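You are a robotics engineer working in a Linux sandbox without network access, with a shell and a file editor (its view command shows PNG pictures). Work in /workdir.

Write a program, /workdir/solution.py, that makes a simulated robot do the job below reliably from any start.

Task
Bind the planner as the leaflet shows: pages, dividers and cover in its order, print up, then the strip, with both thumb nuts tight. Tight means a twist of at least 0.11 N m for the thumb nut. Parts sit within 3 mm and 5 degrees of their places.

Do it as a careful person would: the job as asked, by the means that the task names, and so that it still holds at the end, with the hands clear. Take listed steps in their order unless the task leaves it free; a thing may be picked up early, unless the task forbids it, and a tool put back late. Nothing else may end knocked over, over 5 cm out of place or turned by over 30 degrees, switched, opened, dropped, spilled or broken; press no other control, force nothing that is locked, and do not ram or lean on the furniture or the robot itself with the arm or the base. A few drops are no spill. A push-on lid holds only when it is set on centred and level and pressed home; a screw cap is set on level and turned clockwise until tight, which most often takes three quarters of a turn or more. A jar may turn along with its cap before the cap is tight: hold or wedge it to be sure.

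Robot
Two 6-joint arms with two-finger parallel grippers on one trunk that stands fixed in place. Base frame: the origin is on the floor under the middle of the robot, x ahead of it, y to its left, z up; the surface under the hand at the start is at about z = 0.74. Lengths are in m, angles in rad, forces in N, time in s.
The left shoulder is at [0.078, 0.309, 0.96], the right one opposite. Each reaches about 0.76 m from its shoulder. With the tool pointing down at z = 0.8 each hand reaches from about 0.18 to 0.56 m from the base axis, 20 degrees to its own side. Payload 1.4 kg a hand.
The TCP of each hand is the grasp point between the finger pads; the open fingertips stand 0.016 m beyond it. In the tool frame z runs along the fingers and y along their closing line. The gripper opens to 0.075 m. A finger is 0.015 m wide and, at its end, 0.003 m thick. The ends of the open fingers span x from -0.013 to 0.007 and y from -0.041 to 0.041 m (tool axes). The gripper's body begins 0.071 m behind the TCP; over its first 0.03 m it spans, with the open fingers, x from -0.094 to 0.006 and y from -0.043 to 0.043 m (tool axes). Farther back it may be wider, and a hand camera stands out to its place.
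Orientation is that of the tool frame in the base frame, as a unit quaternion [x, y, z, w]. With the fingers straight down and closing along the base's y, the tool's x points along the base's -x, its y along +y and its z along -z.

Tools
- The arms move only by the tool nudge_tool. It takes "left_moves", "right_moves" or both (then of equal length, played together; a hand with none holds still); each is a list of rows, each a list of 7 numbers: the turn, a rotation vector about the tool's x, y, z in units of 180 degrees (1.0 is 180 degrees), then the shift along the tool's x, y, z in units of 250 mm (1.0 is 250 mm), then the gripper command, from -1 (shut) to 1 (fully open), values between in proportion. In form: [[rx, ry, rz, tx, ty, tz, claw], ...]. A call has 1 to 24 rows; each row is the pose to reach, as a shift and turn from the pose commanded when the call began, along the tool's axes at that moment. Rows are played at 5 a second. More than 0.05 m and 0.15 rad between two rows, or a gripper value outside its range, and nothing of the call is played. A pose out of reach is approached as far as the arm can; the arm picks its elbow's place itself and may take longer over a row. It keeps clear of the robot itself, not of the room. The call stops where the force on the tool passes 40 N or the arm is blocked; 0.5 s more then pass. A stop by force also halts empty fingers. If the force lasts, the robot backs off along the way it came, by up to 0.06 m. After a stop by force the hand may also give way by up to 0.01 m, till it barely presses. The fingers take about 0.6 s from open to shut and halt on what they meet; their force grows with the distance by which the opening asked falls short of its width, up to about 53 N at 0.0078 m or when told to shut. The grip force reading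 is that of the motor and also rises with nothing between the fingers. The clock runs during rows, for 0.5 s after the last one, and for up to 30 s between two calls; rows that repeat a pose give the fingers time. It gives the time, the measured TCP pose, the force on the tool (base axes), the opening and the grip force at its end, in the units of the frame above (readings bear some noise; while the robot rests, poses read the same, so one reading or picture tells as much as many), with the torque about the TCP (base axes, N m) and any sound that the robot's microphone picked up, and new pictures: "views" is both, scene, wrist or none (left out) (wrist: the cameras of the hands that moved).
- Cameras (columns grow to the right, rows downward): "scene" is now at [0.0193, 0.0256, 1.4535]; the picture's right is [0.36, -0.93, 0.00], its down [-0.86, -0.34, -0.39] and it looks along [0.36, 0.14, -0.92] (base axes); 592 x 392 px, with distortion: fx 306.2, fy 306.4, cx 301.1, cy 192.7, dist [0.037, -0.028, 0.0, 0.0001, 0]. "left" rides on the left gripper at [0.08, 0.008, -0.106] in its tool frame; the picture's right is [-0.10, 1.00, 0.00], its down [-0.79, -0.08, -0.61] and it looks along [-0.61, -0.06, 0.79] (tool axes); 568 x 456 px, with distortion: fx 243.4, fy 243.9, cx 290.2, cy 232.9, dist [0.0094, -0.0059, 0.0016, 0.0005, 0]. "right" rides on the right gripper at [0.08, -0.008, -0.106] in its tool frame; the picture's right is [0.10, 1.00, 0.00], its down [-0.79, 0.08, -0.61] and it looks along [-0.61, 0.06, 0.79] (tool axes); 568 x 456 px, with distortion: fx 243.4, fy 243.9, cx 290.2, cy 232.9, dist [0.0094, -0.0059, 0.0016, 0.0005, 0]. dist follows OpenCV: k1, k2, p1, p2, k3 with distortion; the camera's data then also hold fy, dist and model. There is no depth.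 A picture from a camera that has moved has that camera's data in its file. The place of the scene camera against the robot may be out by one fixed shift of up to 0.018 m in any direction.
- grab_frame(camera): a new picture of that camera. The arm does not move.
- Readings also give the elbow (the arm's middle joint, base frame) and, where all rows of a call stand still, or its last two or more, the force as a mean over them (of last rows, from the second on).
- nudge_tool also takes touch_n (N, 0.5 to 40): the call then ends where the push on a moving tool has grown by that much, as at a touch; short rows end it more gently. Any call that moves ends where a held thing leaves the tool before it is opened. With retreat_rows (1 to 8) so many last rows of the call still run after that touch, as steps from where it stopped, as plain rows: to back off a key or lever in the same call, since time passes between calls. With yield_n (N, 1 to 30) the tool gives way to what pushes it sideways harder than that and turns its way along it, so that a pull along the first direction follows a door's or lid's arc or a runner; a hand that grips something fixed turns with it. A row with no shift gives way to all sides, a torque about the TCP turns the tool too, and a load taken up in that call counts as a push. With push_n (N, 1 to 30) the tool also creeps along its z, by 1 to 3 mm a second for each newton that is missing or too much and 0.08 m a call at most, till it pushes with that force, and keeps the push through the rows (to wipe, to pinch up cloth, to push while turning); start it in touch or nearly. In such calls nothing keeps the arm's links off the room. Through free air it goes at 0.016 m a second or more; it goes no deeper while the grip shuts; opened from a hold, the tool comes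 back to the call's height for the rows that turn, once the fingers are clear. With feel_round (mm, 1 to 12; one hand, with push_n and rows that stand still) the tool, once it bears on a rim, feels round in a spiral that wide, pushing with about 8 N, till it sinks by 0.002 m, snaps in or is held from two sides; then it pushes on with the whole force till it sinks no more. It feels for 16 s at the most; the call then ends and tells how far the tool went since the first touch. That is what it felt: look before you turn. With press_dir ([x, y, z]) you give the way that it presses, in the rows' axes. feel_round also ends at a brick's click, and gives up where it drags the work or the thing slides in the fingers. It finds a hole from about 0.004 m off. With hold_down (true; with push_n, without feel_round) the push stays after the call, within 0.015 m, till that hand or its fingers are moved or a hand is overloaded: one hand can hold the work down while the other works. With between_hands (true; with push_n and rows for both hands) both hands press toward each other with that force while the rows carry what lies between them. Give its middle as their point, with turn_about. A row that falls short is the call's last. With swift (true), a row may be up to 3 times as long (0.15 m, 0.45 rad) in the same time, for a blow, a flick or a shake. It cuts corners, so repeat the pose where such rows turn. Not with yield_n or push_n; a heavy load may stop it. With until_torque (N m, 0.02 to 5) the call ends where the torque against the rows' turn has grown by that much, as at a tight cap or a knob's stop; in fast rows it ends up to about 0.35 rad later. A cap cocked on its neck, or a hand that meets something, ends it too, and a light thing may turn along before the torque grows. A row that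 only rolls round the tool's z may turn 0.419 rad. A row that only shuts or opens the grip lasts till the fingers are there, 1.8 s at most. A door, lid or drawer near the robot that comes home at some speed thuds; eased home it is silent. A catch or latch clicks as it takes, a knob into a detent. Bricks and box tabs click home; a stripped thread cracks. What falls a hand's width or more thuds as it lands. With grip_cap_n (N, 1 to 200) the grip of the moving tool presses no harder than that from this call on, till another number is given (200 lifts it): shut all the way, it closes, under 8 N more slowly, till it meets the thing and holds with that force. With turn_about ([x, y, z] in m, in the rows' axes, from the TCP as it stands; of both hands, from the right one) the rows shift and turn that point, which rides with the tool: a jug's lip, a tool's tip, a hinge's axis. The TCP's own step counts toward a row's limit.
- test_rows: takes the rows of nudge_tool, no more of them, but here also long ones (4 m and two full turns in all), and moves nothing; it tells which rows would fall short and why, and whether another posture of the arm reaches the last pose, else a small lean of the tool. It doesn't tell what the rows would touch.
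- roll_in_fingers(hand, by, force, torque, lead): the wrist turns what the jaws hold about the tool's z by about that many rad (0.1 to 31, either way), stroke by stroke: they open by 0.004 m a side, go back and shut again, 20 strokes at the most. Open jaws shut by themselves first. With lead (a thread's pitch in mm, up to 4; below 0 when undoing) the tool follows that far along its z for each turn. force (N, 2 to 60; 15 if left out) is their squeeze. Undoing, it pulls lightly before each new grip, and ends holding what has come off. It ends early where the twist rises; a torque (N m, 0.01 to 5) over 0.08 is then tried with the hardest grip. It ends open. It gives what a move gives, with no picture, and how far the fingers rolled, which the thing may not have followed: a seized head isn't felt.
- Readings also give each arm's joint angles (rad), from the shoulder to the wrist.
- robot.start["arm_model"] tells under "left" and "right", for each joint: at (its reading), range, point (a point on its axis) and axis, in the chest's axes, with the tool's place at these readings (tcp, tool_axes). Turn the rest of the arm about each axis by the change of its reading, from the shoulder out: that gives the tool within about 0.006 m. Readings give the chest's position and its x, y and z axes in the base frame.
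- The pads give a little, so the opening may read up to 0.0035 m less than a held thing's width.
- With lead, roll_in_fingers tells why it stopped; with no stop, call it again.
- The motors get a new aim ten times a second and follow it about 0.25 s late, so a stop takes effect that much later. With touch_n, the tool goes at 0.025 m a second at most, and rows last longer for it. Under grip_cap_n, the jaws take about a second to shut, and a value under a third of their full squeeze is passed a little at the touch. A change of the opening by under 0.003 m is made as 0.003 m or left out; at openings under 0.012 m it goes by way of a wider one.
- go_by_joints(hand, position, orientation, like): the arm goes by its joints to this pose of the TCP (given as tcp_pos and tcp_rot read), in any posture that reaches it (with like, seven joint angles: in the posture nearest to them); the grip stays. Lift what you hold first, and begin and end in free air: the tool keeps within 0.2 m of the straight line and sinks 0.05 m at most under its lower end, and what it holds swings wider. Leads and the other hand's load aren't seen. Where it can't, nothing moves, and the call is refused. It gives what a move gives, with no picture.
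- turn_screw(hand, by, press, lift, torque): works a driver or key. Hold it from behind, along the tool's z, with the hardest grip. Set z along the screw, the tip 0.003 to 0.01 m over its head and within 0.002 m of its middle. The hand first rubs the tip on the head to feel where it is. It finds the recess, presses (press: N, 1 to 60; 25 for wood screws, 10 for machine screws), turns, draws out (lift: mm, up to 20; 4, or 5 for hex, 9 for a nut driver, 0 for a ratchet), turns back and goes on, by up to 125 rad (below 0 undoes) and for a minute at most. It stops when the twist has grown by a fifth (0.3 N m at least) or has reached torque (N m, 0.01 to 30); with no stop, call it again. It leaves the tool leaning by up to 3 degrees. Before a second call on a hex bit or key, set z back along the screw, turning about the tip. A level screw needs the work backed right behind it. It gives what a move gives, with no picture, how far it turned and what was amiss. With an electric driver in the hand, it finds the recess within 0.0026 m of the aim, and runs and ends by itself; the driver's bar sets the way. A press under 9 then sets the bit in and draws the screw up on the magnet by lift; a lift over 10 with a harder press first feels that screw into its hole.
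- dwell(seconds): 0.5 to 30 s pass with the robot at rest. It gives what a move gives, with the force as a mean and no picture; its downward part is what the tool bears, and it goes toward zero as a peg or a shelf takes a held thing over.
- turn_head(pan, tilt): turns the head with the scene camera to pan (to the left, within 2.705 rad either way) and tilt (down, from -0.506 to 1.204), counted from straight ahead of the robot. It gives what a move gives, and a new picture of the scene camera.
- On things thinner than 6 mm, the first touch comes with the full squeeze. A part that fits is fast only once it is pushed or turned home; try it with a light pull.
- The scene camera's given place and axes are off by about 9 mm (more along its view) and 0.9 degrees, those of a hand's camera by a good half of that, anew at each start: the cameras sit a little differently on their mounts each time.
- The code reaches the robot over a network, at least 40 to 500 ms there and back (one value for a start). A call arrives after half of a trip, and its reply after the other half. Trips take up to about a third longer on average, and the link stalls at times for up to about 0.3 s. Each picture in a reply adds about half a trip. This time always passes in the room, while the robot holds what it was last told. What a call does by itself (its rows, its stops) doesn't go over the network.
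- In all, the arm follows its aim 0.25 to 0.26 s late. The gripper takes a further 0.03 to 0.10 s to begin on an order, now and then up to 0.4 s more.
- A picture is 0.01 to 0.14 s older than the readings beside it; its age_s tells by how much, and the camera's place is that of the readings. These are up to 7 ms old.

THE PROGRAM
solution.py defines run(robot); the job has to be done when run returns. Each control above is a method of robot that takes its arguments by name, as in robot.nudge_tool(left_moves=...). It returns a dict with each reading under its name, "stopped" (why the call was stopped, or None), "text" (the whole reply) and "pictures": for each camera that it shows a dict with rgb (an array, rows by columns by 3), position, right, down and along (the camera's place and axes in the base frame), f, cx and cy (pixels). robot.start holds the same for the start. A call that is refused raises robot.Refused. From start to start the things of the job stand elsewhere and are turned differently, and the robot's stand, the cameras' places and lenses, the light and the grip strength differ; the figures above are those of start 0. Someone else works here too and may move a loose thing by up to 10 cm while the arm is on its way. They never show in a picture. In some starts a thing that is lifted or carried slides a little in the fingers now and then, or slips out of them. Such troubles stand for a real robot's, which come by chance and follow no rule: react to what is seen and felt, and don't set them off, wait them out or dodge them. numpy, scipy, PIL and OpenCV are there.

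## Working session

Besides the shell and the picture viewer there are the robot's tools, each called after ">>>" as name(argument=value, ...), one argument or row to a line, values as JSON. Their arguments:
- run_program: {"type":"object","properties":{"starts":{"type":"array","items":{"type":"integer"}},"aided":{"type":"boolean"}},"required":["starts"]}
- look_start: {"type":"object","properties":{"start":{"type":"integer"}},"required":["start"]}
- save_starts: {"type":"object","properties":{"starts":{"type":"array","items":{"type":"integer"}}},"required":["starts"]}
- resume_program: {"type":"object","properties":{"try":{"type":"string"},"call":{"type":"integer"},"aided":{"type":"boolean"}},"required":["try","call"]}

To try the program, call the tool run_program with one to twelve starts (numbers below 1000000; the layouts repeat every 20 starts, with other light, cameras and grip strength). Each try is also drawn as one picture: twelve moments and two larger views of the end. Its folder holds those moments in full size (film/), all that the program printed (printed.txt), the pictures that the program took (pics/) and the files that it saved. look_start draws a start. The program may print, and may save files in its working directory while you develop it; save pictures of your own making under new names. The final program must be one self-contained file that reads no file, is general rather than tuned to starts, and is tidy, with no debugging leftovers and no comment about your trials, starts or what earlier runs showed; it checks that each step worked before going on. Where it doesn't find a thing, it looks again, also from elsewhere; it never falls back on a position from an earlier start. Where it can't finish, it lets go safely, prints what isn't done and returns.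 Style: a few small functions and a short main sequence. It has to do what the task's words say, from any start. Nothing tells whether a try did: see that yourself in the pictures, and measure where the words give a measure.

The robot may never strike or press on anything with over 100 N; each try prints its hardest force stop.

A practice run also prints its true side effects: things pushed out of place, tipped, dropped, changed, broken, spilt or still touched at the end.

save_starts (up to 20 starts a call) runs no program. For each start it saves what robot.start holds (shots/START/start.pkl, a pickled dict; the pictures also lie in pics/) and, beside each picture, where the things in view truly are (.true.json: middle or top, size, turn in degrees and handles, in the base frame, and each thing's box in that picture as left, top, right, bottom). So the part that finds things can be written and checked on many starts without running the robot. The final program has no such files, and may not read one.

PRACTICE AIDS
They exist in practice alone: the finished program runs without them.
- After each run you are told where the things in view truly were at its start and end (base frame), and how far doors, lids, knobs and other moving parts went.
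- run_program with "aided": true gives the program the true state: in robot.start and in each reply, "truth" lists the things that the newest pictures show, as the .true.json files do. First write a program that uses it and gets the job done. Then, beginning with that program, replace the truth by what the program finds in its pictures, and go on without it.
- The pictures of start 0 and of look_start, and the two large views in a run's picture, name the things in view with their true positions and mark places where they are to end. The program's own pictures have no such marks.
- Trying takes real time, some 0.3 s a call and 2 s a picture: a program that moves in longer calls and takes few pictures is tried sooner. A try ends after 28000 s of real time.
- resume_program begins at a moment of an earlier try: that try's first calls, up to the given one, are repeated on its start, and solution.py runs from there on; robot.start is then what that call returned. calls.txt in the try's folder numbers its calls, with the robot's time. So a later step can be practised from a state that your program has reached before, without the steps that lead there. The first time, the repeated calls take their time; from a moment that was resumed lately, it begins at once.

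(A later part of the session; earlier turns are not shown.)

```bash
cd /workdir; cat src/10_head* src/20_vision* src/30_arm*
```

```text
"""Binds the post-bound planner: threads pages, dividers, cover and strip on the posts and screws the nuts tight.

Poses are 4x4 matrices in the base frame. A part's frame lies in the middle of its top face, x along its
length and y toward its holes. A hand's frame has the tool's axes and lies between the fingertips.
"""
import functools
import itertools
from dataclasses import dataclass, replace

import cv2
import numpy as np
from scipy.ndimage import gaussian_filter1d
from scipy.optimize import least_squares
from scipy.spatial.transform import Rotation

TABLE = 0.74
TRAY, RAILS = TABLE + 0.004, TABLE + 0.012
FAR_EDGE = 0.66
POST_TOP = TABLE + 0.0475
CLEAR = POST_TOP + 0.022
HOLE_X, HOLE_Y, HOLE_RADIUS = 0.052, 0.018, 0.003
NUT_HEIGHT, NUT_RADIUS, CHAMFER = 0.0135, 0.00968, 0.00155
OPEN, FULL_GRIP = 0.075, 55

# Colours against the white cloth: log(red / green), log(blue / green), log(brightness).
TINTS = {
    "pale green": (-0.26, -0.18, 0.0), "green": (-0.57, -0.46, -0.35),
    "pale yellow": (0.05, -0.44, 0.1), "yellow": (0.15, -1.15, 0.05),
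    "pale pink": (0.27, 0.12, 0.05), "pink": (0.62, 0.23, -0.08),
    "purple": (0.18, 0.36, -0.1), "brown": (0.27, -0.29, -0.65), "wood": (0.27, -0.52, -0.25),
    "white": (0.0, 0.0, 0.0), "grey": (0.0, 0.02, -0.8),
}


@dataclass(eq=False)
class Part:
    name: str
    tint: str
    thick: float
    length: float = 0.150
    width: float = 0.056
    corner: float = 0.004
    hole_y: float = HOLE_Y
    post: tuple = (0.0, 0.0)
    misses: int = 0
    turned: float = 0.0
    printed: bool = False
    on_posts: bool = False
    tight: bool = False
    pose: np.ndarray = None

    @property
    def round(self):
        return self.length == self.width


PLANNER = Part("planner", "purple", 0.05)


class Trouble(Exception):
    """A step did not work out and may be tried again."""


class Missing(Exception):
    """Something that the job needs is not to be had."""


# ---------------------------------------------------------------- geometry

def turn(vector):
    return cv2.Rodrigues(np.array(vector, float))[0]


def turn_of(matrix):
    return Rotation.from_matrix(matrix[:3, :3]).as_rotvec()


def frame(position=(0, 0, 0), axes=None):
    pose = np.eye(4)
    pose[:3, 3] = position
    if axes is not None:
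        pose[:3, :3] = axes
    return pose


def inverse(pose):
    return frame(-pose[:3, :3].T @ pose[:3, 3], pose[:3, :3].T)


def step_of(numbers):
    """The pose given by a shift and a rotation vector."""
    return frame(numbers[:3], turn(numbers[3:6]))


def numbers_of(pose):
    return np.r_[pose[:3, 3], turn_of(pose)]


def apply(pose, points):
    return np.asarray(points) @ pose[:3, :3].T + pose[:3, 3]


def flat(x, y, z, yaw):
    return frame((x, y, z), turn((0, 0, yaw)))


def yaw_of(pose):
    return np.arctan2(pose[1, 0], pose[0, 0])


def tilt_of(pose):
    return np.arccos(min(1.0, abs(pose[2, 2])))


def levelled(pose, z=None):
    return flat(pose[0, 3], pose[1, 3], pose[2, 3] if z is None else z, yaw_of(pose))


def raised(pose, height):
    return frame((0, 0, height)) @ pose


def apart(a, b):
    return np.linalg.norm(a[:2, 3] - b[:2, 3])


def between(a, b, share):
    swing = turn(share * turn_of(b[:3, :3] @ a[:3, :3].T))
    return frame(a[:3, 3] + share * (b[:3, 3] - a[:3, 3]), swing @ a[:3, :3])


def wrap(angle):
    return (angle + np.pi) % (2 * np.pi) - np.pi


def squared_up(axes):
    return Rotation.from_matrix(np.array(axes, float).T).as_matrix()


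HALF_TURN = flat(0, 0, 0, np.pi)
JOINTS = [0, 1, 3, 4, 5, 6]


def same_way_round(pose, other):
    return pose if abs(wrap(yaw_of(pose) - yaw_of(other))) < np.pi / 2 else pose @ HALF_TURN


class Chain:
    """Kinematics of one arm: a turret, three joints in an upright plane, a sideways lean and a roll."""

    def __init__(self, model, chest):
        self.at = np.array(model["at"])[JOINTS]
        self.low, self.high = np.array(model["range"])[JOINTS].T
        self.points = np.array(model["point"])[JOINTS] + chest
        self.axes = np.array([a / np.linalg.norm(a) for a in np.array(model["axis"])[JOINTS]])
        self.home = frame(np.array(model["tcp"]) + chest, squared_up(model["tool_axes"]))
        p = self.points
        wrist = p[5] + self.axes[5] * ((p[4] - p[5]) @ self.axes[5])
        self.wrist = apply(inverse(self.home), wrist)
        self.links = np.linalg.norm([(p[1] - p[0]) * (1, 1, 0), p[2] - p[1], p[3] - p[2], wrist - p[3]], axis=1)
        self.zero = self.angles(self.home)
        self.signs = np.array([np.sign(self.angles(self.forward(self.at + 0.05 * e)) - self.zero) @ e
                               for e in np.eye(6)])

    def forward(self, joints):
        pose = np.eye(4)
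        for point, axis, angle in zip(self.points, self.axes, joints - self.at):
            swing = turn(axis * angle)
            pose = pose @ frame(point - swing @ point, swing)
        return pose @ self.home

    def angles(self, pose):
        offset, upper, fore, last = self.links
        wrist = apply(pose, self.wrist)
        dx, dy = wrist[:2] - self.points[0, :2]
        turret = np.arctan2(dy, dx)
        axes = turn((0, 0, -turret)) @ pose[:3, :3]
        dip = np.arctan2(axes[0, 2], axes[2, 2]) % (2 * np.pi)
        across = np.array([np.cos(dip), 0, -np.sin(dip)]) @ axes
        out = np.hypot(dx, dy) - offset - last * np.sin(dip)
        up = wrist[2] - self.points[1, 2] - last * np.cos(dip)
        bend = np.arccos(np.clip((out ** 2 + up ** 2 - upper ** 2 - fore ** 2) / (2 * upper * fore), -1, 1))
        shoulder = np.arctan2(out, up) - np.arctan2(fore * np.sin(bend), upper + fore * np.cos(bend))
        lean = np.arcsin(np.clip(axes[1, 2], -1, 1))
        return np.array([turret, shoulder, bend, dip - shoulder - bend, lean, np.arctan2(across[1], across[0])])

    def backward(self, pose):
        return self.at + self.signs * (self.angles(pose) - self.zero)

    def room(self, joints):
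        """How far (rad) the nearest joint is from its stop, or the elbow from being nearly straight."""
        bend = self.zero[2] + joints[2] - self.at[2]
        return min((joints - self.low).min(), (self.high - joints).min(), 0.5 * (bend - 0.15))


# ---------------------------------------------------------------- pictures

def camera_pose(shot):
    return frame(shot["position"], squared_up([shot["right"], shot["down"], shot["along"]]))


class Picture:
    """One picture with the camera's pose, its colours and the pixels that are hidden by the hand."""

    def __init__(self, shot, pose, white=None):
        self.rgb, self.pose = shot["rgb"].astype(np.float32), pose
        self.focal, self.middle = np.array([shot["f"], shot["fy"]]), np.array([shot["cx"], shot["cy"]])
        self.lens = np.array(shot["dist"], float)
        self.free = np.ones(self.rgb.shape[:2], np.float32)
        self.white = white

    def project(self, points):
        p = apply(inverse(self.pose), points)
        depth = np.maximum(p[..., 2], 1e-3)
        x, y = p[..., 0] / depth, p[..., 1] / depth
        k1, k2, p1, p2, k3 = self.lens
        r = np.minimum(x * x + y * y, 2.5)
        gain = 1 + r * (k1 + r * (k2 + r * k3))
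        bent = [x * gain + 2 * p1 * x * y + p2 * (r + 2 * x * x), y * gain + p1 * (r + 2 * y * y) + 2 * p2 * x * y]
        return np.stack(bent, -1) * self.focal + self.middle

    def hide(self, corners, margin=3):
        ahead = corners[apply(inverse(self.pose), corners)[:, 2] > 0.01]
        if len(ahead):
            hull = cv2.convexHull(np.clip(self.project(ahead), -3000, 3000).round().astype(np.int32))
            cv2.fillConvexPoly(self.free, hull, 0)
            cv2.polylines(self.free, [hull], True, 0, 2 * margin)

    def find_white(self):
        """The colour of the table cloth in this picture."""
        pixels = self.project(grid(np.array([0.45, 0.15]), 0.6, 0.005, TABLE) * (0.35, 1, 1) + (0.3, 0, 0))
        rgb = sample(self.rgb, pixels)[sample(self.free, pixels) > 0.9]
        rgb = rgb[rgb.max(1) < 250]
        return np.median(rgb[rgb.min(1) >= np.percentile(rgb.min(1), 80)], 0)

    def tint_of(self, rgb):
        log = np.log(np.float32(rgb / self.white) + 0.03)
        return np.stack([log[..., 0] - log[..., 1], log[..., 2] - log[..., 1], log.max(-1)], -1)

    def tints(self):
        return self.tint_of(cv2.GaussianBlur(self.rgb, (0, 0), 0.7))

    def odds(self):
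        """For each tint, how likely each pixel is to show it, allowing for colours that are washed out by glare."""
        red, blue, light = np.array(list(TINTS.values())).T
        logs = np.c_[red, 0 * red, blue]
        colours = self.white * (np.exp(logs + (light - logs.max(1))[:, None]) - 0.03)
        weights, distance = np.float32((25, 25, 5)), np.float32(30)
        seen = self.tints.reshape(-1, 3) * weights
        for glare in (0.0, 0.15, 0.3, 0.45, 0.6, 0.75):
            known = self.tint_of(np.minimum(colours * np.exp(glare), 255)) * weights
            squares = (known ** 2).sum(1)[:, None] - 2 * known @ seen.T + np.einsum("ij,ij->i", seen, seen)
            distance = np.minimum(distance, np.sqrt(abs(squares)) + 5 * glare)
        odds = np.exp(-distance)
        return dict(zip(TINTS, (odds / (odds.sum(0) + 1e-5)).reshape(-1, *self.free.shape)))

    def likeness(self, tint):
        """For each pixel, from 0 to 1, how much it looks like that tint rather than any other."""
        if tint == "brass":
            return np.clip(-0.7 - 2 * self.tints[..., 1], 0, 1)
        if tint != "wood":
            return self.odds[tint]
        brownish, light = self.odds["wood"] + self.odds["brown"], self.tints[..., 2]
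        around = (cv2.blur(brownish * light, (71, 71)) + 0.3 * TINTS["brown"][2]) / (cv2.blur(brownish, (71, 71)) + 0.3)
        return brownish * np.clip(0.1 + 3.5 * (light - around), 0.2, 1)


def sample(image, pixels):
    places = np.clip(pixels, -9, 2000).astype(np.float32).reshape(len(pixels), -1, 2)
    return cv2.remap(image, places, None, cv2.INTER_LINEAR).reshape(pixels.shape[:-1] + image.shape[2:])


def grid(middle, radius, spacing, z):
    ticks = np.arange(-radius, radius, spacing)
    x, y = np.meshgrid(middle[0] + ticks, middle[1] + ticks)
    return np.dstack([x, y, np.full_like(x, z)])


def beyond(part, pose, points):
    """How far the points lie outside the part's outline; below zero inside it."""
    local = abs(apply(inverse(pose), points)[..., :2]) - (part.length / 2, part.width / 2) + part.corner
    return np.linalg.norm(np.maximum(local, 0), axis=-1) + np.minimum(local.max(-1), 0) - part.corner


@functools.cache
def outline_kernel(part, yaw, spacing):
    """Weights that add up a part's face and take off the band around it."""
    half = int((part.length / 2 + 0.017) / spacing)
    outside = beyond(part, flat(0, 0, 0, yaw), grid((spacing / 2,) * 2, (half + 0.5) * spacing - 1e-6, spacing, 0))
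    face, band = outside < 0, (outside > 0.002) & (outside < 0.010)
    return np.float32(face / face.sum() - band / band.sum())


def find_shapes(picture, part, middle, radius, z, count=1):
    """The best places (score, level pose) for the part's outline within a radius; either way round."""
    spacing = 0.0025 if radius < 0.15 or part.width < 0.03 else 0.005
    points = grid(middle, radius + 0.09, spacing, z)
    likeness, pixels = picture.likeness(part.tint), picture.project(points)
    evidence = sample(likeness, pixels)
    if part.round:
        evidence = np.minimum(evidence, sample(likeness, picture.project(points - (0, 0, 0.8 * part.thick))))
    evidence = (evidence - 0.5) * sample(picture.free, pixels)
    yaws = np.radians(np.arange(0, 180, 180 if part.round else 4))
    scores = np.array([cv2.filter2D(evidence, -1, outline_kernel(part, yaw, spacing), borderType=cv2.BORDER_CONSTANT)
                       for yaw in yaws])
    best, yaws = scores.max(0), yaws[scores.argmax(0)]
    best[(np.linalg.norm(points[..., :2] - middle, axis=2) > radius) | (points[..., 0] > FAR_EDGE)] = -1
    found = []
    for _ in range(count):
        at = np.unravel_index(best.argmax(), best.shape)
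        found.append((float(best[at]), flat(*points[at], yaws[at])))
        best[np.linalg.norm(points - points[at], axis=2) < 0.05] = -1
    return found


def rim(part):
    """Points on the edge of the part's top face, and the outward direction at each."""
    if part.round:
        return part.corner * circle(40) - (0, 0, CHAMFER), circle(40)
    x, y = part.length / 2 - part.corner, part.width / 2 - part.corner
    rows = [(u, s * y, 0, s) for s in (1, -1) for u in np.linspace(-x, x, 40)]
    rows += [(s * x, v, s, 0) for s in (1, -1) for v in np.linspace(-y, y, int(part.width / 0.0025))]
    rows += [(s * x, t * y, s * np.cos(a), t * np.sin(a))
             for s in (1, -1) for t in (1, -1) for a in (0.3, 0.65, 0.95, 1.3)]
    rows = np.array(rows)
    normals = np.c_[rows[:, 2:], np.zeros(len(rows))]
    return np.c_[rows[:, :2], np.zeros(len(rows))] + part.corner * normals, normals


def holes(part):
    return np.zeros((1, 3)) if part.round else np.array([(s * HOLE_X, part.hole_y, 0) for s in (-1, 1)])


def circle(count):
    angles = np.arange(count) * 2 * np.pi / count
    return np.c_[np.cos(angles), np.sin(angles), np.zeros(count)]


def hole_rims(part):
    ring = circle(16)
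    return np.vstack([hole + HOLE_RADIUS * ring for hole in holes(part)]), np.vstack([-ring, -ring])


def facing(picture, pose, points, normals):
    return ((apply(inverse(pose), picture.pose[:3, 3]) - points) * normals).sum(1) > 0


def find_edges(picture, image, pose, points, normals, reach):
    """Looks across each edge point for the steepest change nearby; gives its pixel, direction and strength."""
    pixels = picture.project(apply(pose, points))
    tangent = picture.project(apply(pose, points + 1e-3 * np.cross((0, 0, 1), normals))) - pixels
    tangent /= np.linalg.norm(tangent, axis=1)[:, None] + 1e-9
    out = tangent[:, ::-1] * (1, -1)
    out *= np.sign(((picture.project(apply(pose, points + 1e-3 * normals)) - pixels) * out).sum(1))[:, None]
    ticks = np.arange(-reach - 2, reach + 2.01, 0.25)
    line = pixels[:, None] + ticks[:, None] * out[:, None]
    profile = sum(sample(image, line + k * tangent[:, None]) for k in (-0.7, 0, 0.7)) / 3
    slope = 4 * gaussian_filter1d(profile, 2.0, axis=1, order=1)
    steep = np.linalg.norm(slope, axis=2) if slope.ndim == 3 else np.maximum(-slope, 0)
    steep *= sample(picture.free, line) > 0.99
    peak = (steep >= np.roll(steep, 1, 1)) & (steep > np.roll(steep, -1, 1)) & (abs(ticks) <= reach)
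    k = np.clip((steep * peak * np.exp(-(ticks / reach) ** 2)).argmax(1), 1, len(ticks) - 2)
    before, here, after = (steep[np.arange(len(k)), k + d] for d in (-1, 0, 1))
    shift = ticks[k] + 0.25 * np.clip(0.5 * (before - after) / np.minimum(before - 2 * here + after, -1e-6), -1, 1)
    seen = sample(picture.free, pixels) > 0.99
    return pixels + shift[:, None] * out, out, here * (before > 0) * (after > 0) * peak.any(1) * seen
< truncated lines 369-494 >
...(apply(pose, spots))
    odd = np.linalg.norm(sample(picture.rgb, pixels) - face, axis=2) / np.linalg.norm(face)
    return np.mean((odd[:, :8].mean(1) - odd[:, 8:].mean(1)) * sample(picture.free, pixels).min(1))


def box(pose, part, grow=0.0):
    """The corners of the part at that pose."""
    halves = (part.length / 2 + grow, part.width / 2 + grow)
    return apply(pose, [(x * halves[0], y * halves[1], z) for x in (1, -1) for y in (1, -1) for z in (0, -part.thick)])


def finger_corners(side, opening):
    """The corners of one finger in the hand's frame."""
    rows = [(0.006, 0, 0), (0.006, 0.003, 0), (-0.004, 0, 0), (-0.004, 0.003, 0), (-0.05, 0, -0.048),
            (-0.09, 0, -0.08), (0.006, 0, -0.085), (0.006, 0.032, -0.072), (-0.05, 0.032, -0.072)]
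    return (np.array(rows) + (0, opening / 2, 0)) * (1, side, 1)


PALM = np.array([(x, y, z) for x in (0.008, -0.094) for y in (0.075, -0.075) for z in (-0.082, -0.125)])


def find_tip(brightest, near):
    """The pixel of a dark fingertip that points up in the picture."""
    left, top = (near - 24).astype(int)
    patch = cv2.resize(brightest[top:top + 56, left:left + 48], None, fx=4, fy=4, interpolation=cv2.INTER_CUBIC)
    finger, ground = np.percentile(patch[-40:], 15), np.percentile(patch[:100], 50)
    _, labels = cv2.connectedComponents(np.uint8(patch < 0.5 * (finger + ground)))
    rows, columns = np.nonzero(labels == np.bincount(labels[-1][labels[-1] > 0], minlength=2).argmax())
    return (np.array([columns[rows < rows.min() + 5].mean(), rows.min()]) + 0.5) / 4 - 0.5 + (left, top)


# ---------------------------------------------------------------- arms

TIP = frame((0, 0, 0.016))
WRIST = np.array((-0.04, 0, -0.073))
TIP_MARKS = np.array([(0.0053, y, -0.0007) for y in (-0.0398, 0.0398)])
LEADS = np.array([(-7, -25, -17, -12, -12.5, -9), (7, 20, 13, 9.5, 12.5, 9)]) / 1000
PLAY = np.array([0.003, 0.0015, 0.0003, 0.0008, 0.0014, 0.001])
ENOUGH, AMPLE = 0.04, 0.25


def pointing(yaw, pitch=0.0, roll=0.0):
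    """A hand that points down, its camera behind it as seen along the yaw, leaning forward by the pitch."""
    return frame(axes=turn((0, 0, yaw)) @ turn((roll, 0, 0)) @ turn((0, np.pi - pitch, 0)))


class Arm:
    """One arm: what its readings truly mean, and moves that allow for the friction and play in its joints."""

    def __init__(self, robot, side):
        start = robot.start
        self.robot, self.side = robot, side
        self.chain = Chain(start["arm_model"][side], np.array(start["chest position"]))
        self.offsets, self.heading, self.slack, self.joints = np.zeros((4, 6))
        self.trim = np.zeros_like(LEADS)
        self.base, self.white, self.claw, self.load, self.grasp = np.eye(4), None, OPEN, None, None
        self.stopped, self.caution = "", 0.0
        self.read(start)
        self.eye = self.mount = inverse(self.hand_at(self.joints)) @ camera_pose(start["pictures"][side])
        self.rest()

    def read(self, reply):
        axes = Rotation.from_quat(reply[self.side + "_tcp_rot"]).as_matrix()
        self.note_joints(self.chain.backward(frame(reply[self.side + "_tcp_pos"], axes)))
        self.reply, self.opening = reply, reply[self.side + "_opening"]

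    def note_joints(self, joints):
        self.slack = np.clip(self.slack + joints - self.joints, -PLAY, PLAY)
        self.joints = joints

    def hand_at(self, joints):
        return self.base @ self.chain.forward(joints + self.offsets) @ TIP

    def joints_for(self, hand):
        return self.chain.backward(inverse(self.base) @ hand @ inverse(TIP)) - self.offsets

    @property
    def hand(self):
        return self.hand_at(self.joints - self.slack)

    @property
    def carried(self):
        return self.hand @ inverse(self.grasp)

    def polar(self, point):
        """Bearing and distance of a point from the arm's first axis."""
        x, y = point[:2] - self.chain.points[0, :2]
        return np.arctan2(y, x), np.hypot(x, y)

    def spot(self, bearing, distance, z):
        return np.r_[self.chain.points[0, :2] + distance * np.array([np.cos(bearing), np.sin(bearing)]), z]

    def room(self, hand):
        """How far (rad) the pose is from the joints' stops and from bringing the hand or its camera to the body."""
        joints = self.joints_for(hand)
        room = self.chain.room(joints)
        if room < 0 or hand[0, 3] > 0.36:
            return room
        tip = self.chain.forward(joints) @ TIP
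        camera, wrist = (tip @ self.mount)[:3, 3], apply(tip, WRIST)
        gaps = [max(abs(camera) - (0.195, 0.46, 0.868)), self.polar(camera)[1] - 0.08,
                max(abs(wrist) - (0.238, 0.488, 0.895)), self.polar(tip[:3, 3])[1] - 0.175]
        return min(room, 10 * (min(gaps) - self.caution))

    def ease(self, hand):
        """The room at the pose and on the way up from it; more than ample counts as ample."""
        room = min(self.room(hand), AMPLE)
        return room if room < 0 else min(room, self.room(raised(hand, max(0.01, CLEAR - hand[2, 3]))))

    def placing(self, part, pose, grasp):
        """The hand's pose that puts the part there with that grasp; a round part is turned to suit the arm."""
        if part.round:
            pose = flat(*pose[:3, 3], self.polar(pose[:3, 3])[0] / 2 - yaw_of(grasp @ pointing(0)))
        return pose @ grasp

    def rest(self):
        """Makes the present pose the aim, after a call that has left the aim unknown."""
        tool = self.chain.forward(self.joints)
        like = self.reply[self.side + "_joint angles"]
        try:
            self.read(self.robot.go_by_joints(hand=self.side, position=tool[:3, 3].tolist(), like=like,
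                                              orientation=Rotation.from_matrix(tool[:3, :3]).as_quat().tolist()))
        except self.robot.Refused:
            pass
        self.aim, self.heading = tool, np.zeros(6)

    def play(self, aims, passing=None, **options):
        """Sends the aims to the arm, with rows in between where they lie far apart. Tells whether all were reached."""
        rows = []
        for a, b in zip([self.aim] + aims, aims):
            step = numbers_of(inverse(a) @ b)
            count = int(max(np.linalg.norm(step[:3]) / 0.048, np.linalg.norm(step[3:]) / 0.145)) + 1
            rows += [between(a, b, (k + 1) / count) for k in range(count)]
        for first in range(0, len(rows), 24):
            steps = [numbers_of(inverse(self.aim) @ row) for row in rows[first:first + 24]]
            moves = [[*map(float, s[3:] / np.pi), *map(float, s[:3] / 0.25), 2 * self.claw / OPEN - 1] for s in steps]
            reply = self.robot.nudge_tool(**{self.side + "_moves": moves}, **options)
            if passing is not None and first + 24 >= len(rows):
                for joints in passing:
                    self.note_joints(joints)
            self.read(reply)
            self.aim, self.stopped = rows[first + len(steps) - 1], reply["stopped"] or ""
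            self.caution = min(self.caution + 0.004 * ("robot's body" in reply["text"]), 0.016)
            if reply["stopped"] or "out of reach" in reply["text"]:
                self.rest()
                return False
        return True

    def aim_for(self, motors, heading):
        """The aim that brings the joints there: ahead of each by what its friction holds back on that heading."""
        load = np.clip(self.polar(self.chain.forward(motors)[:3, 3])[1] / 0.4, 0.6, 1.15)
        down, up = LEADS * (1, load, 1, 1, 1, 1) + self.trim
        return self.chain.forward(motors + (up + down + heading * (up - down)) / 2)

    def follow(self, path, hold=4, learn=0.5, **options):
        """Moves through the joint angles and learns from how closely the joints arrive."""
        aims, motors, slack = [], [self.joints], self.slack
        for joints in path:
            slack = np.where(abs(joints + slack - motors[-1]) > 3e-4, np.sign(joints + slack - motors[-1]) * PLAY, slack)
            motors.append(joints + slack)
            change = motors[-1] - motors[-2]
            self.heading = np.where(abs(change) > 3e-4, np.sign(change), self.heading)
            if not aims:
                aims.append(self.aim_for(motors[0], 0.8 * self.heading))
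            aims.append(self.aim_for(motors[-1], self.heading))
        done = self.play(aims + aims[-1:] * hold, passing=motors[:-2] if len(motors) > 5 else None, **options)
        if done and hold > 2:
            lesson = learn * np.clip(motors[-1] - self.joints, -0.008, 0.008)
            self.trim = np.clip(self.trim + lesson * [self.heading < 0, self.heading > 0], -0.015, 0.015)
        return done

    def line(self, start, target, step):
        """Joint angles on the way round the arm's foot to the target, closer together toward the end."""
        ends = []
        for hand in (start, target):
            (bearing, distance), yaw = self.polar(hand[:3, 3]), yaw_of(hand @ pointing(0))
            lean = turn_of(flat(0, 0, 0, -yaw) @ hand @ pointing(0))
            ends.append(np.r_[bearing, distance, hand[2, 3], bearing + wrap(yaw - bearing), lean])
        change = ends[1] - ends[0]
        span = max(np.linalg.norm(change[:3] * (ends[0][1], 1, 1)) / step, np.linalg.norm(change[3:]) / 0.11, 1e-6)
        left = [k for k in [*np.arange(int(span) + 1, 0, -1) - 0.2, 0.4, 0.2, 0.08] if k < span - 0.05]
        ways = [ends[1] - change * k / span for k in left + [0]]
        return [self.joints_for(frame(self.spot(*w[:3]), turn((0, 0, w[3])) @ turn(w[4:])) @ pointing(0)) for w in ways]

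    def move(self, *targets, step=0.03, **options):
        """Moves the hand through the targets."""
        legs = zip((self.hand,) + targets, targets)
        return self.follow([joints for start, target in legs for joints in self.line(start, target, step)], **options)

    def travel(self, target, **options):
        """Goes up clear of the posts, across and down to the target."""
        here = self.hand
        over = [raised(hand, CLEAR - hand[2, 3]) for hand in (here, target) if hand[2, 3] < CLEAR]
        near = apart(here, target) < 0.025 and np.linalg.norm(turn_of(inverse(here) @ target)) < 0.2
        return self.move(*([] if near else over), target, **options)

    def home_in(self, target):
        """Comes down on the target with every joint in motion, which ends most closely where it is meant to."""
        joints = self.joints_for(target)
        back = self.joints_for(raised(target, 0.015)) - joints
        back = np.where(back < -1e-4, -1, 1) * np.maximum(abs(back), 0.018)
        self.move(self.hand_at(joints + back), hold=1)
        return self.follow([joints + share * back for share in (0.7, 0.45, 0.25, 0.1, 0)])

    def park(self):
        bearing = 0.7 if self.side == "left" else -0.7
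        target = frame(self.spot(bearing, 0.28, 0.95)) @ pointing(bearing)
        if np.linalg.norm((self.hand - target)[:3, 3]) > 0.03:
            self.travel(target, hold=1, step=0.04)

    def relax(self):
        """Takes the lead off the joints, so that they do not creep on."""
        self.heading = np.zeros(6)
        self.play([self.aim_for(self.joints, self.heading)])

    def grip(self, opening, **options):
        self.claw = opening
        self.play([self.aim] * 3, **options)

    def look(self):
        """A new picture of the hand's camera, with the hand itself masked."""
        shot = self.robot.grab_frame(camera=self.side)["pictures"][self.side]
        picture = Picture(shot, self.hand @ self.eye, self.white)
        for corners in (finger_corners(1, self.opening), finger_corners(-1, self.opening), PALM):
            picture.hide(apply(self.hand, corners))
        return picture

    def view(self, point, height, yaw=0.0, pitch=0.1, roll=0.0):
        """A pose in reach from which the camera, that high over the point, sees it clear of the fingers; or None."""
        for share, more in itertools.product((1, 0.5, 0), (0, 0.12, -0.12, 0.25, -0.25, 0.4, 0.55)):
            axes = pointing(self.polar(point)[0] + share * yaw, min(pitch + more, 0.7), roll)[:3, :3]
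            ray = axes @ (-0.25, 0, 1)
            hand = frame(point + ray * height / ray[2] - axes @ self.eye[:3, 3], axes)
            hand[2, 3] = max(hand[2, 3], CLEAR)
            if self.room(hand) > 0.08:
                return hand
        return None


def fit_arm(arm, views, tips, lens, height):
    """Fits the joints' offsets and the camera's place so that all views agree on one level part at that height."""
    def use(x):
        arm.offsets, arm.eye, arm.base = np.r_[0, x[:5]], arm.mount @ step_of(x[5:11]), frame((0, 0, x[11]))

    def misses(x):
        use(x)
        lens.pose, spot = arm.eye, inverse(flat(x[12], x[13], height, x[14]))
        errors = [numbers_of(spot @ arm.hand_at(joints) @ arm.eye @ seen) for joints, seen in views]
        errors = np.ravel(errors / spreads(0.0007, 0.0007, 0.006, 0.0025))
        errors = np.r_[errors, [] if tips is None else (lens.project(TIP_MARKS) - tips).ravel() / 0.4]
        return np.r_[np.arcsinh(errors / 2) * 2, x[:12] / np.repeat([0.04, 0.006, 0.01, 0.003], [5, 3, 3, 1])]

    last = arm.hand_at(views[-1][0]) @ arm.eye @ views[-1][1]
    use(least_squares(misses, np.r_[np.zeros(12), last[:2, 3], yaw_of(last)], x_scale=0.01).x)
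    drift = np.mean([(arm.hand_at(joints) - arm.chain.forward(joints) @ TIP)[:2, 3] for joints, _ in views], 0)
    arm.base[:2, 3] = -drift


VIEWS = [(0.21, 0, 0.15, 0), (0.24, 0.6, 0.0, 0.15), (0.17, 1.1, 0.35, -0.2), (0.19, 0.4, 0.5, 0.25),
         (0.17, 0, -0.1, -0.25), (0.25, -0.3, 0.45, -0.1), (0.18, -1.1, 0.1, 0.25), (0.21, -0.7, 0.4, -0.25),
         (0.16, -0.2, 0.25, 0.1), (0.19, 0.3, 0.1, -0.1)]


def calibrate(arm, part):
    """Looks at one resting part from many sides to learn where the hand and its camera truly are."""
    views, brightest, height = [], 0, part.pose[2, 3]
    for above, yaw, pitch, roll in VIEWS:
        middle = part.pose[:3, 3]
        hand = arm.view(middle, above, yaw, pitch, roll)
        if hand is None or not arm.move(hand):
            continue
        picture = arm.look()
        brightest = np.maximum(brightest, picture.rgb.max(2))
        _, rough = find_shapes(picture, part, middle[:2], 0.12, height)[0]
        pose, share = fit_part(picture, part, same_way_round(rough, part.pose), spreads(0.01, 0.01, 0.06, 0.1))
        note('cal', share=share, pose=pose)
        if share > 0.8:
            views.append((arm.joints - arm.slack, inverse(picture.pose) @ pose))
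            fit_arm(arm, views, None, picture, height)
            part.pose = levelled(arm.hand @ arm.eye @ views[-1][1], height)
    if len(views) < 4:
        return False
    picture.pose = arm.eye
    tips = np.array([find_tip(brightest, near) for near in picture.project(TIP_MARKS)])
    fit_arm(arm, views, tips, picture, height)
    note('calibrated', side=arm.side, views=len(views), offsets=arm.offsets, base=arm.base, eye=arm.eye)
    return True
```

```bash
cd /workdir; sed -n 172,305p src/20_vision.py
```

```text
    before, here, after = (steep[np.arange(len(k)), k + d] for d in (-1, 0, 1))
    shift = ticks[k] + 0.25 * np.clip(0.5 * (before - after) / np.minimum(before - 2 * here + after, -1e-6), -1, 1)
    seen = sample(picture.free, pixels) > 0.99
    return pixels + shift[:, None] * out, out, here * (before > 0) * (after > 0) * peak.any(1) * seen


def settle(picture, pose, expected, spread, points, pixels, out, weights, slack):
    """The pose that puts the points on the found edges, held toward the expected pose within the spread."""
    def misses(p):
        return ((picture.project(apply(p, points)) - pixels) * out).sum(1)

    for _ in range(5):
        miss = misses(pose)
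        slopes = np.array([misses(pose @ step_of(1e-5 * e)) - miss for e in np.eye(6)]).T / 1e-5
        trust = weights / (1 + (miss / slack) ** 2) / (0.6 + slack) ** 2
        pull = numbers_of(inverse(pose) @ expected) / np.square(spread)
        normal = slopes.T @ (slopes * trust[:, None]) + np.diag(1 / np.square(spread))
        pose = pose @ step_of(np.linalg.solve(normal, pull - slopes.T @ (trust * miss)))
    return pose, misses(pose)


def spreads(side, height, tilt, yaw):
    return np.array([side, side, height, tilt, tilt, yaw])


def fit_colour(picture, part, expected, spread, reaches, flank):
    """Fits the outline to the patch of the part's colour, which takes in that much of the sides in view."""
    pose, likeness = expected, picture.likeness(part.tint)
    points, normals = rim(part)
    for reach in reaches:
        shape = points - np.outer(facing(picture, pose, points, normals), (0, 0, flank))
        pixels, out, strength = find_edges(picture, likeness, pose, shape, normals, reach)
        pose, _ = settle(picture, pose, expected, spread, shape, pixels, out, 1.0 * (strength > 0.06), reach / 4)
    return pose


def fit_edges(picture, part, pose, expected, spread):
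    """Refines the pose on the top face's edges. Gives it with the share of seen edge points that agree."""
    points, normals = rim(part)
    if not part.on_posts:
        points, normals = (np.vstack(pair) for pair in zip((points, normals), hole_rims(part)))
    for reach in (2.5, 1.5):
        top, foot = (picture.project(apply(pose, points - (0, 0, z))) for z in (0, part.thick))
        pixels, out, _ = find_edges(picture, picture.rgb, pose, points, normals, reach)
        flank = facing(picture, pose, points, normals) * abs(((foot - top) * out).sum(1))
        shape = points - np.outer((flank > 0) & (flank < 2.5), (0, 0, part.thick / 2))
        pixels, out, strength = find_edges(picture, picture.rgb, pose, shape, normals, reach)
        weights = (strength > 4) / (1 + np.minimum(flank, 2))
        pose, miss = settle(picture, pose, expected, spread, shape, pixels, out, weights, 0.35)
    seen = sample(picture.free, top) > 0.99
    return pose, ((abs(miss) < 0.8) & (strength > 4)).sum() / max(seen.sum(), 20)


def nut_edges(picture, pose):
    """Points on those edges of the nut that the camera sees, and the outward direction at each."""
    camera = apply(inverse(pose), picture.pose[:3, 3])
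    ring = circle(40) @ turn((0, 0, np.arctan2(camera[1], camera[0]))).T
    edges = [(NUT_RADIUS - CHAMFER, 0, ring), (NUT_RADIUS, CHAMFER, ring[(ring + (0, 0, 0.8)) @ camera > 0]),
             (NUT_RADIUS, NUT_HEIGHT, ring[np.r_[-9:10]])]
    edges += [(NUT_RADIUS, depth, ring[[10, 30]]) for depth in np.linspace(0.003, 0.012, 6)]
    return np.vstack([r * ways - (0, 0, depth) for r, depth, ways in edges]), np.vstack([ways for *_, ways in edges])


def fit_nut(picture, nut, expected, height, reaches):
    """Fits the upright nut to its patch of brass, then to its edges; its height may be off by about that much."""
    spread = spreads(0.01, height, 0.001, 0.001)
    rough = fit_colour(picture, nut, expected, spread, reaches, nut.thick - CHAMFER)
    (points, normals), ray = nut_edges(picture, rough), (rough - picture.pose)[:3, 3]
    shifts, fits = [*CHAMFER * circle(6), *np.outer((0, height, -height), ray / ray[2])], []
    for pose in [expected] + [frame(way) @ rough for way in shifts]:
        for reach in (1.5, 1.2):
            pixels, out, strength = find_edges(picture, picture.rgb, pose, points, normals, reach)
            pose, miss = settle(picture, pose, expected, spread, points, pixels, out, 1.0 * (strength > 4), 0.5)
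        fits.append((np.sqrt(strength) * (strength > 4) * (abs(miss) < 0.8), pose))
    agreement, pose = max(fits, key=lambda fit: fit[0].sum())
    seen = sample(picture.free, picture.project(apply(pose, points))).sum()
    brass = sample(picture.likeness(nut.tint), picture.project(apply(pose, points * (0.5, 0.5, 0)))).mean()
    return pose, min(1.0, 1.5 * brass, 1.2 * np.count_nonzero(agreement) / max(seen, 40))


def fit_part(picture, part, expected, spread, reaches=(20, 12, 6, 3)):
    """The part's pose near the expected one, and the share of its edge that agrees with the picture."""
    if part.round:
        return fit_nut(picture, part, expected, spread[2], reaches)
    fits = []
    for flank in (part.thick, 0.0, 0.01):
        start = fit_colour(picture, part, expected, spread, reaches, flank)
        fits.append(fit_edges(picture, part, start, expected, spread))
        if fits[-1][1] > 0.93:
            break
    return max(fits, key=lambda fit: fit[1])


def fit_best(picture, part, guesses, spread, reaches=(12, 6, 3)):
    return max((fit_part(picture, part, guess, spread, reaches) for guess in guesses), key=lambda fit: fit[1])


def find_post(picture, strip, hole):
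    """Where the post stands in the strip's hole, told by the dark spot that is its flat tip."""
    points = grid(hole, 0.008, 0.0002, 0.0075)
    light = np.log(sample(picture.rgb, picture.project(apply(strip.pose, points))).sum(2) + 20)
    light = np.minimum(light, np.median(light))
    spot = cv2.GaussianBlur(light, (0, 0), 12) - cv2.GaussianBlur(light, (0, 0), 4)
    spot *= np.exp(-(np.linalg.norm(points[..., :2] - hole, axis=2) / 0.0022) ** 6)
    note('post', strength=spot.max(), off=points[np.unravel_index(spot.argmax(), spot.shape)][:2] - hole)
    return tuple(points[np.unravel_index(spot.argmax(), spot.shape)][:2] if spot.max() > 0.12 else hole)


def face_colours(picture, part, pose):
    face = grid((0, 0), 0.5, 0.02, 0) * (part.length - 0.02, part.width - 0.008, 0)
    pixels = picture.project(apply(pose, face))
    return sample(picture.rgb, pixels)[sample(picture.free, pixels) > 0.99]


def shows_print(picture, part, pose):
    """Whether there is white print on the part's face."""
    rgb = face_colours(picture, part, pose)
    rgb = rgb / np.median(rgb, 0)
    return np.mean((rgb[:, 1] > 1.2 * rgb[:, 2]) & (rgb[:, 2] > 0.95)) > 0.04


def hole_marks(picture, part, pose):
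    """How clearly the holes, or the posts that stand in them, show where the pose puts them."""
    if part.on_posts:
        spots = np.array([hole + (0, 0, z) for hole in holes(part) for z in np.linspace(0.002, 0.03, 6)])
        brass = np.clip(-0.2 - 2 * picture.tints[..., 1], 0, 1) * picture.free
        return sample(brass, picture.project(apply(pose, spots))).mean()
    face = np.median(face_colours(picture, part, pose), 0)
    spots = holes(part)[:, None] + np.vstack([0.0008 * circle(8), 0.006 * circle(8)])
    pixels = picture.project(apply(pose, spots))
    odd = np.linalg.norm(sample(picture.rgb, pixels) - face, axis=2) / np.linalg.norm(face)
    return np.mean((odd[:, :8].mean(1) - odd[:, 8:].mean(1)) * sample(picture.free, pixels).min(1))
```

```bash
cd /workdir; cat src/40_find.py src/50_plan.py
```

```text
# ---------------------------------------------------------------- finding things

LOOKOUTS = {"left": [(0.29, 0.5), (0.49, 0.5), (0.49, 0.22), (0.29, 0.22)],
            "right": [(0.29, -0.22), (0.49, -0.22), (0.49, 0.02), (0.29, 0.02)]}


class Bench:
    """The two arms and what is known about the things on the table."""

    def __init__(self, robot):
        self.arms = [Arm(robot, side) for side in LOOKOUTS]
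        colours = ("green", "yellow", "pink")
        self.blocks = [Part(colour + " pages", "pale " + colour, 0.008) for colour in colours]
        self.dividers = [Part(colour + " divider", colour, 0.002) for colour in colours]
        self.sheets = [*itertools.chain(*zip(self.blocks, self.dividers)), Part("front cover", "purple", 0.002, printed=True),
                       Part("strip", "wood", 0.005, width=0.018, hole_y=0.0)]
        self.nuts = [Part("thumb nut", "brass", NUT_HEIGHT, 0.02, 0.02, NUT_RADIUS, 0.0, (x, 0.0))
                     for x in (-HOLE_X, HOLE_X)]
        self.bound = [Part("back cover", "purple", 0.0025, on_posts=True)]
        self.trays, self.vacant = [], []

    def loose(self):
        return [part for part in self.sheets + self.nuts if not part.on_posts]

    def top(self):
        """The topmost sheet on the posts; its pose stands for the whole planner."""
        return self.bound[-1]

    def planner(self):
        """The planner with all that is on it, as a block that reaches up to the tops of the nuts."""
        top = self.top()
        PLANNER.pose = levelled(top.pose @ frame((0, top.hole_y - HOLE_Y, 0)), POST_TOP + 0.011)
        return PLANNER

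    def level(self, part):
        """The height at which the part's top face is looked for."""
        if part in self.bound:
            return TABLE + sum(under.thick for under in self.bound[:self.bound.index(part) + 1])
        return part.pose[2, 3] if part.on_posts else part.thick + (TABLE + 0.002 if part.round else RAILS)

    def use(self, arm):
        for other in self.arms:
            if other is not arm:
                other.park()
        return arm


def matches(picture, part, middle, radius, z, count=1):
    """Where the part may lie within the radius, best first, as (quality, pose)."""
    found = []
    for score, pose in find_shapes(picture, part, middle[:2], radius, z, count):
        if score < 0.33:
            break
        if part.round:
            pose, share = fit_nut(picture, part, pose, 0.003, (6, 3))
            found.append((share * (score - 0.1), pose))
            continue
        pose, share = fit_part(picture, part, pose, spreads(0.01, 0.008, 0.03, 0.05), reaches=(10, 5, 3))
        if share < 0.5 or part.tint == "purple" and shows_print(picture, part, pose) != part.printed:
            continue
        if part.on_posts and part.name != "back cover":
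            found.append((min(1.0, 1.4 * share) * score, same_way_round(pose, part.pose)))
            continue
        marks, pose = max(((hole_marks(picture, part, p), p) for p in (pose, pose @ HALF_TURN)), key=lambda m: m[0])
        found.append((share * score * np.clip(0.5 + 4 * marks, 0.5, 1), pose))
    return sorted([match for match in found if match[0] > 0.3], key=lambda match: -match[0])


def survey(bench, shift=0.0):
    """Pictures of the whole table, taken by both hands from above."""
    pictures = []
    for arm in bench.arms:
        for x, y in LOOKOUTS[bench.use(arm).side]:
            hand = arm.view(np.array((x + shift, y + shift, TABLE)), 0.31, 8 * shift, 0.1 + 0.15 * (x > 0.4))
            if hand is not None:
                arm.travel(hand, step=0.04)
                pictures.append(arm.look())
    return pictures


def hints(bench, pictures, part):
    """The distinct places where the pictures seem to show the part, best first."""
    found, places = [], []
    for picture in pictures:
        ray = picture.pose[:3, :3] @ (0, -0.3, 1)
        middle = picture.pose[:3, 3] + ray * (TABLE - picture.pose[2, 3]) / ray[2]
        found += matches(picture, part, middle, 0.26, bench.level(part), 2 + part.round)
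    for _, pose in sorted(found, key=lambda match: -match[0]):
        if all(apart(pose, place) > 0.03 for place in places):
            places.append(pose)
    note('hints', name=part.name, found=found)
    return places


def inspect(bench, part, hint, arm=None, yaw=0.0):
    """Takes a close look at the place. Tells whether the part is there or nearby, and notes its pose."""
    arm = bench.use(arm or min(bench.arms, key=lambda a: a.polar(hint[:3, 3])[1]))
    for _ in range(2):
        hand = arm.view(hint[:3, 3], 0.19, yaw)
        if hand is None:
            return False
        arm.travel(hand)
        picture = arm.look()
        if part.width < 0.03 and not part.on_posts:
            picture.hide(box(bench.planner().pose, PLANNER))
        found = [pose for quality, pose in matches(picture, part, hint[:3, 3], 0.12, bench.level(part), 2) if quality > 0.4]
        note('inspect', name=part.name, side=arm.side, hint=hint, found=found)
        if not found:
            return False
        part.pose = min(found, key=lambda pose: apart(pose, hint))
        if apart(part.pose, hint) < 0.03:
            break
        hint = part.pose
    return True


def locate(bench, part, arm=None):
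    """Looks for the part where it was, then all over the table, then from other sides."""
    if part.pose is not None and inspect(bench, part, part.pose, arm):
        return
    for shift in (0.0, 0.05, -0.05):
        if any(inspect(bench, part, hint, yaw=16 * shift) for hint in hints(bench, survey(bench, shift), part)[:4]):
            return
    raise Missing(f"the {part.name} was not found")


def calibrate_on(bench, arm, parts):
    """Calibrates the arm on whichever of the parts it sees best."""
    for bearing in (0.4, 0.0, 0.8, -0.4):
        middle = bench.use(arm).spot(bearing, 0.35, TABLE)
        arm.travel(arm.view(middle, 0.33), step=0.04)
        picture = arm.look()
        picture.white = picture.find_white()
        found = [(quality - 2 * abs(arm.polar(pose[:3, 3])[1] - 0.36), part, pose) for part in parts
                 for quality, pose in matches(picture, part, middle, 0.25, bench.level(part)) if quality > 0.45]
        if found:
            _, part, pose = max(found, key=lambda match: match[0])
            part.pose, arm.white = levelled(pose, bench.level(part)), picture.white
            if calibrate(arm, part):
                return
    raise Missing(f"the {arm.side} hand's camera could not be calibrated")


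def take_stock(bench):
    """Calibrates both arms and finds the parts and their trays."""
    for arm, parts in zip(bench.arms, (bench.blocks, bench.dividers)):
        calibrate_on(bench, arm, parts)
    pictures = survey(bench)
    for part in bench.bound + bench.sheets:
        part.pose = next(iter(hints(bench, pictures, part)), None)
    for nut, pose in zip(bench.nuts, hints(bench, pictures, bench.nuts[0])):
        nut.pose = pose
    for part in bench.bound + bench.sheets + bench.nuts:
        if part.pose is None:
            locate(bench, part)
    for parts in (bench.blocks, bench.dividers):
        x, y, yaw = np.median([(*part.pose[:2, 3], yaw_of(part.pose)) for part in parts], 0)
        bench.trays.append(Part("tray", "grey", 0.012, 0.3, 0.28, pose=flat(x, y, RAILS, yaw) @ frame((0.056, 0, 0))))


# ---------------------------------------------------------------- planning

def grasps(part, threading):
    """Ways to hold the part, as (awkwardness, hand's pose in the part's frame with the fingertips at its top face)."""
    if part.round:
        return [(0.1 * abs(pitch), flat(0, 0, 0.006 * np.sin(abs(pitch)), yaw) @ pointing(0, pitch))
                for yaw in np.radians(range(0, 360, 15)) for pitch in ([0] if threading else [0, -0.15, 0.2, 0.4, 0.55])]
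    ways = list(itertools.product((0.022, 0.0, -0.022), (0.26, 0.14, 0.4, 0.0), [0]))
    if not threading:
        leans = [s * lean for lean in (0.05, 0.09, 0.12, 0.15, 0.21, 0.27) if lean * part.width < 0.005 for s in (1, -1)]
        ways += itertools.product([0.025], (0.14, 0.26, 0.4, 0.52, 0.65), [0] + leans)
    return [(0.15 * abs(pitch - 0.26) + abs(nearer - 0.022) + 0.3 * abs(lean) + (80 * lean * part.width) ** 2,
             flat(0, 0, 0, flip) @ frame((-nearer, 0, 0.006 * np.sin(pitch))) @ pointing(0, pitch, lean))
            for nearer, pitch, lean in ways for flip in (0, np.pi)]


def grasp_depth(bench, part):
    """How far below the part's top face the fingertips go, unless the table stops them."""
    if part.on_posts:
        return bench.level(part) - TABLE + 0.003
    return part.thick + (0.001 if 0.004 < part.thick < 0.01 else 0.004)


def obstacles(bench, part):
    return [other for other in bench.loose() if other is not part] + ([] if part.on_posts else [bench.planner()])


def crowding(bench, part, hand):
    """A demerit for open fingers that would come down on a tray's rim or on something beside a nut."""
    if not part.round:
        return 0
    tips = np.array([(x, s * y, 0) for x in np.linspace(-0.014, 0.006, 5) for y in (0.015, 0.019, 0.023) for s in (1, -1)])
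    low, high = apply(hand, tips), apply(hand, tips * (4, 1.5, 1) + (0.011, 0, 0))
    gaps = [abs(beyond(tray, tray.pose, low) + 0.003) - 0.003 for tray in bench.trays]
    gaps += [beyond(other, other.pose, high if other is PLANNER else low) for other in obstacles(bench, part)]
    return 30 * np.clip(0.008 - np.min(gaps, 0), 0, 0.012).mean()


def holds(bench, part, pose, threading):
    """The arms and grasps that can take the part from that pose, as (ease, awkwardness, arm, grasp)."""
    low = raised(pose, -grasp_depth(bench, part))
    options = [(arm.ease(low @ grasp), cost, arm, grasp) for cost, grasp in grasps(part, threading) for arm in bench.arms]
    options = [(ease, cost + crowding(bench, part, low @ grasp), arm, grasp)
               for ease, cost, arm, grasp in options if ease > ENOUGH]
    return sorted(options, key=lambda option: option[1] - option[0])


def best_hold(part, options, goal):
    """Of the holds, the best (merit, arm, grasp) that also reaches the goal; without one, the arm is None."""
    best = (-np.inf, None, None)
    for ease, cost, arm, grasp in options:
        if ease - cost > best[0]:
            ease = min(ease, arm.ease(arm.placing(part, goal, grasp)))
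            if ease > ENOUGH and ease - cost > best[0]:
                best = (ease - cost, arm, grasp)
    return best


def over_posts(bench, part, planner=None):
    """The part's pose with its holes on the posts and its underside at their tips."""
    top = bench.top()
    return (top.pose if planner is None else planner) @ frame(
        (part.post[0], part.post[1] + top.hole_y - part.hole_y, POST_TOP - bench.level(top) + part.thick))


def clearance(bench, part, pose, trays=True):
    """How far the part at that pose would be from everything else."""
    points = apply(pose, rim(part)[0][::4])
    return min(beyond(other, other.pose, points).min() for other in bench.trays * trays + obstacles(bench, part))


def table_spots(bench, part, yaws):
    """Free poses for the part on the cloth between the trays, each with a demerit for being cramped."""
    middle = (bench.trays[0].pose[:3, 3] + bench.trays[1].pose[:3, 3]) / 2
    poses = [flat(middle[0] + x, middle[1] + y, part.pose[2, 3], yaw) for x in np.arange(-0.09, 0.1, 0.03)
             for y in np.arange(-0.12, 0.13, 0.03) for yaw in ([0] if part.round else yaws)]
    spots = [(clearance(bench, part, pose), pose) for pose in poses]
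    return [(4 * max(0, 0.04 - free), pose) for free, pose in spots if free > 0.015]


def work_pose(bench):
    """Where the planner should lie so that the arms can bring as much as possible straight to its posts."""
    top = bench.top()
    options = {part: holds(bench, part, part.pose, True) for part in bench.loose() if not part.round}
    options = {part: ways for part, ways in options.items() if ways}

    def merit(demerit, pose):
        sheets = [max(best_hold(part, ways, over_posts(bench, part, pose))[0], -0.1) for part, ways in options.items()]
        posts = [max(min(arm.room(frame(post) @ pointing(arm.polar(post)[0] + roll)) for roll in (-0.7, 0.7))
                     for arm in bench.arms) for post in apply(levelled(pose, POST_TOP), holes(top)) - (0.015, 0, 0)]
        return np.mean(sheets or 0) + 0.3 * min(sheets or [0]) + min(min(posts), 0.15) - demerit

    here = (2 * max(0, 0.02 - clearance(bench, top, top.pose)) - (0.04 if top is bench.bound[0] else 0.25), top.pose)
    return max([here] + table_spots(bench, top, np.radians(range(0, 360, 15))), key=lambda spot: merit(*spot))[1]


def stopover(bench, part, goal, threading):
    """A free pose on the way, to which one hold brings the part and from which another reaches the goal."""
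    if part.round:
        spots = [(0.12, levelled(pose, TRAY + part.thick)) for pose in bench.vacant[:6]]
    else:
        spots = [(0, levelled(pose, RAILS + part.thick) @ flip) for pose in bench.vacant * (not part.on_posts)
                 for flip in (np.eye(4), HALF_TURN)]
    spots = [(demerit, pose) for demerit, pose in spots if clearance(bench, part, pose, trays=False) > 0.012]
    spots += [(0.1 + demerit, levelled(pose, part.pose[2, 3] if part.on_posts else TABLE + part.thick))
              for demerit, pose in table_spots(bench, part, np.radians(range(0, 360, 30)))]
    first = holds(bench, part, part.pose, False)
    second = [hold for hold in holds(bench, part, goal, threading) if best_hold(part, [hold], goal)[1] is not None]
    best = (-np.inf, None)
    for demerit, pose in sorted(spots, key=lambda spot: spot[0]):
        if (merit := best_hold(part, first, pose)[0] - demerit) + AMPLE > best[0]:
            best = max(best, (merit + best_hold(part, second, pose)[0], pose), key=lambda spot: spot[0])
    if best[1] is None:
        raise Missing(f"the {part.name} is out of reach")
    return best[1]
```

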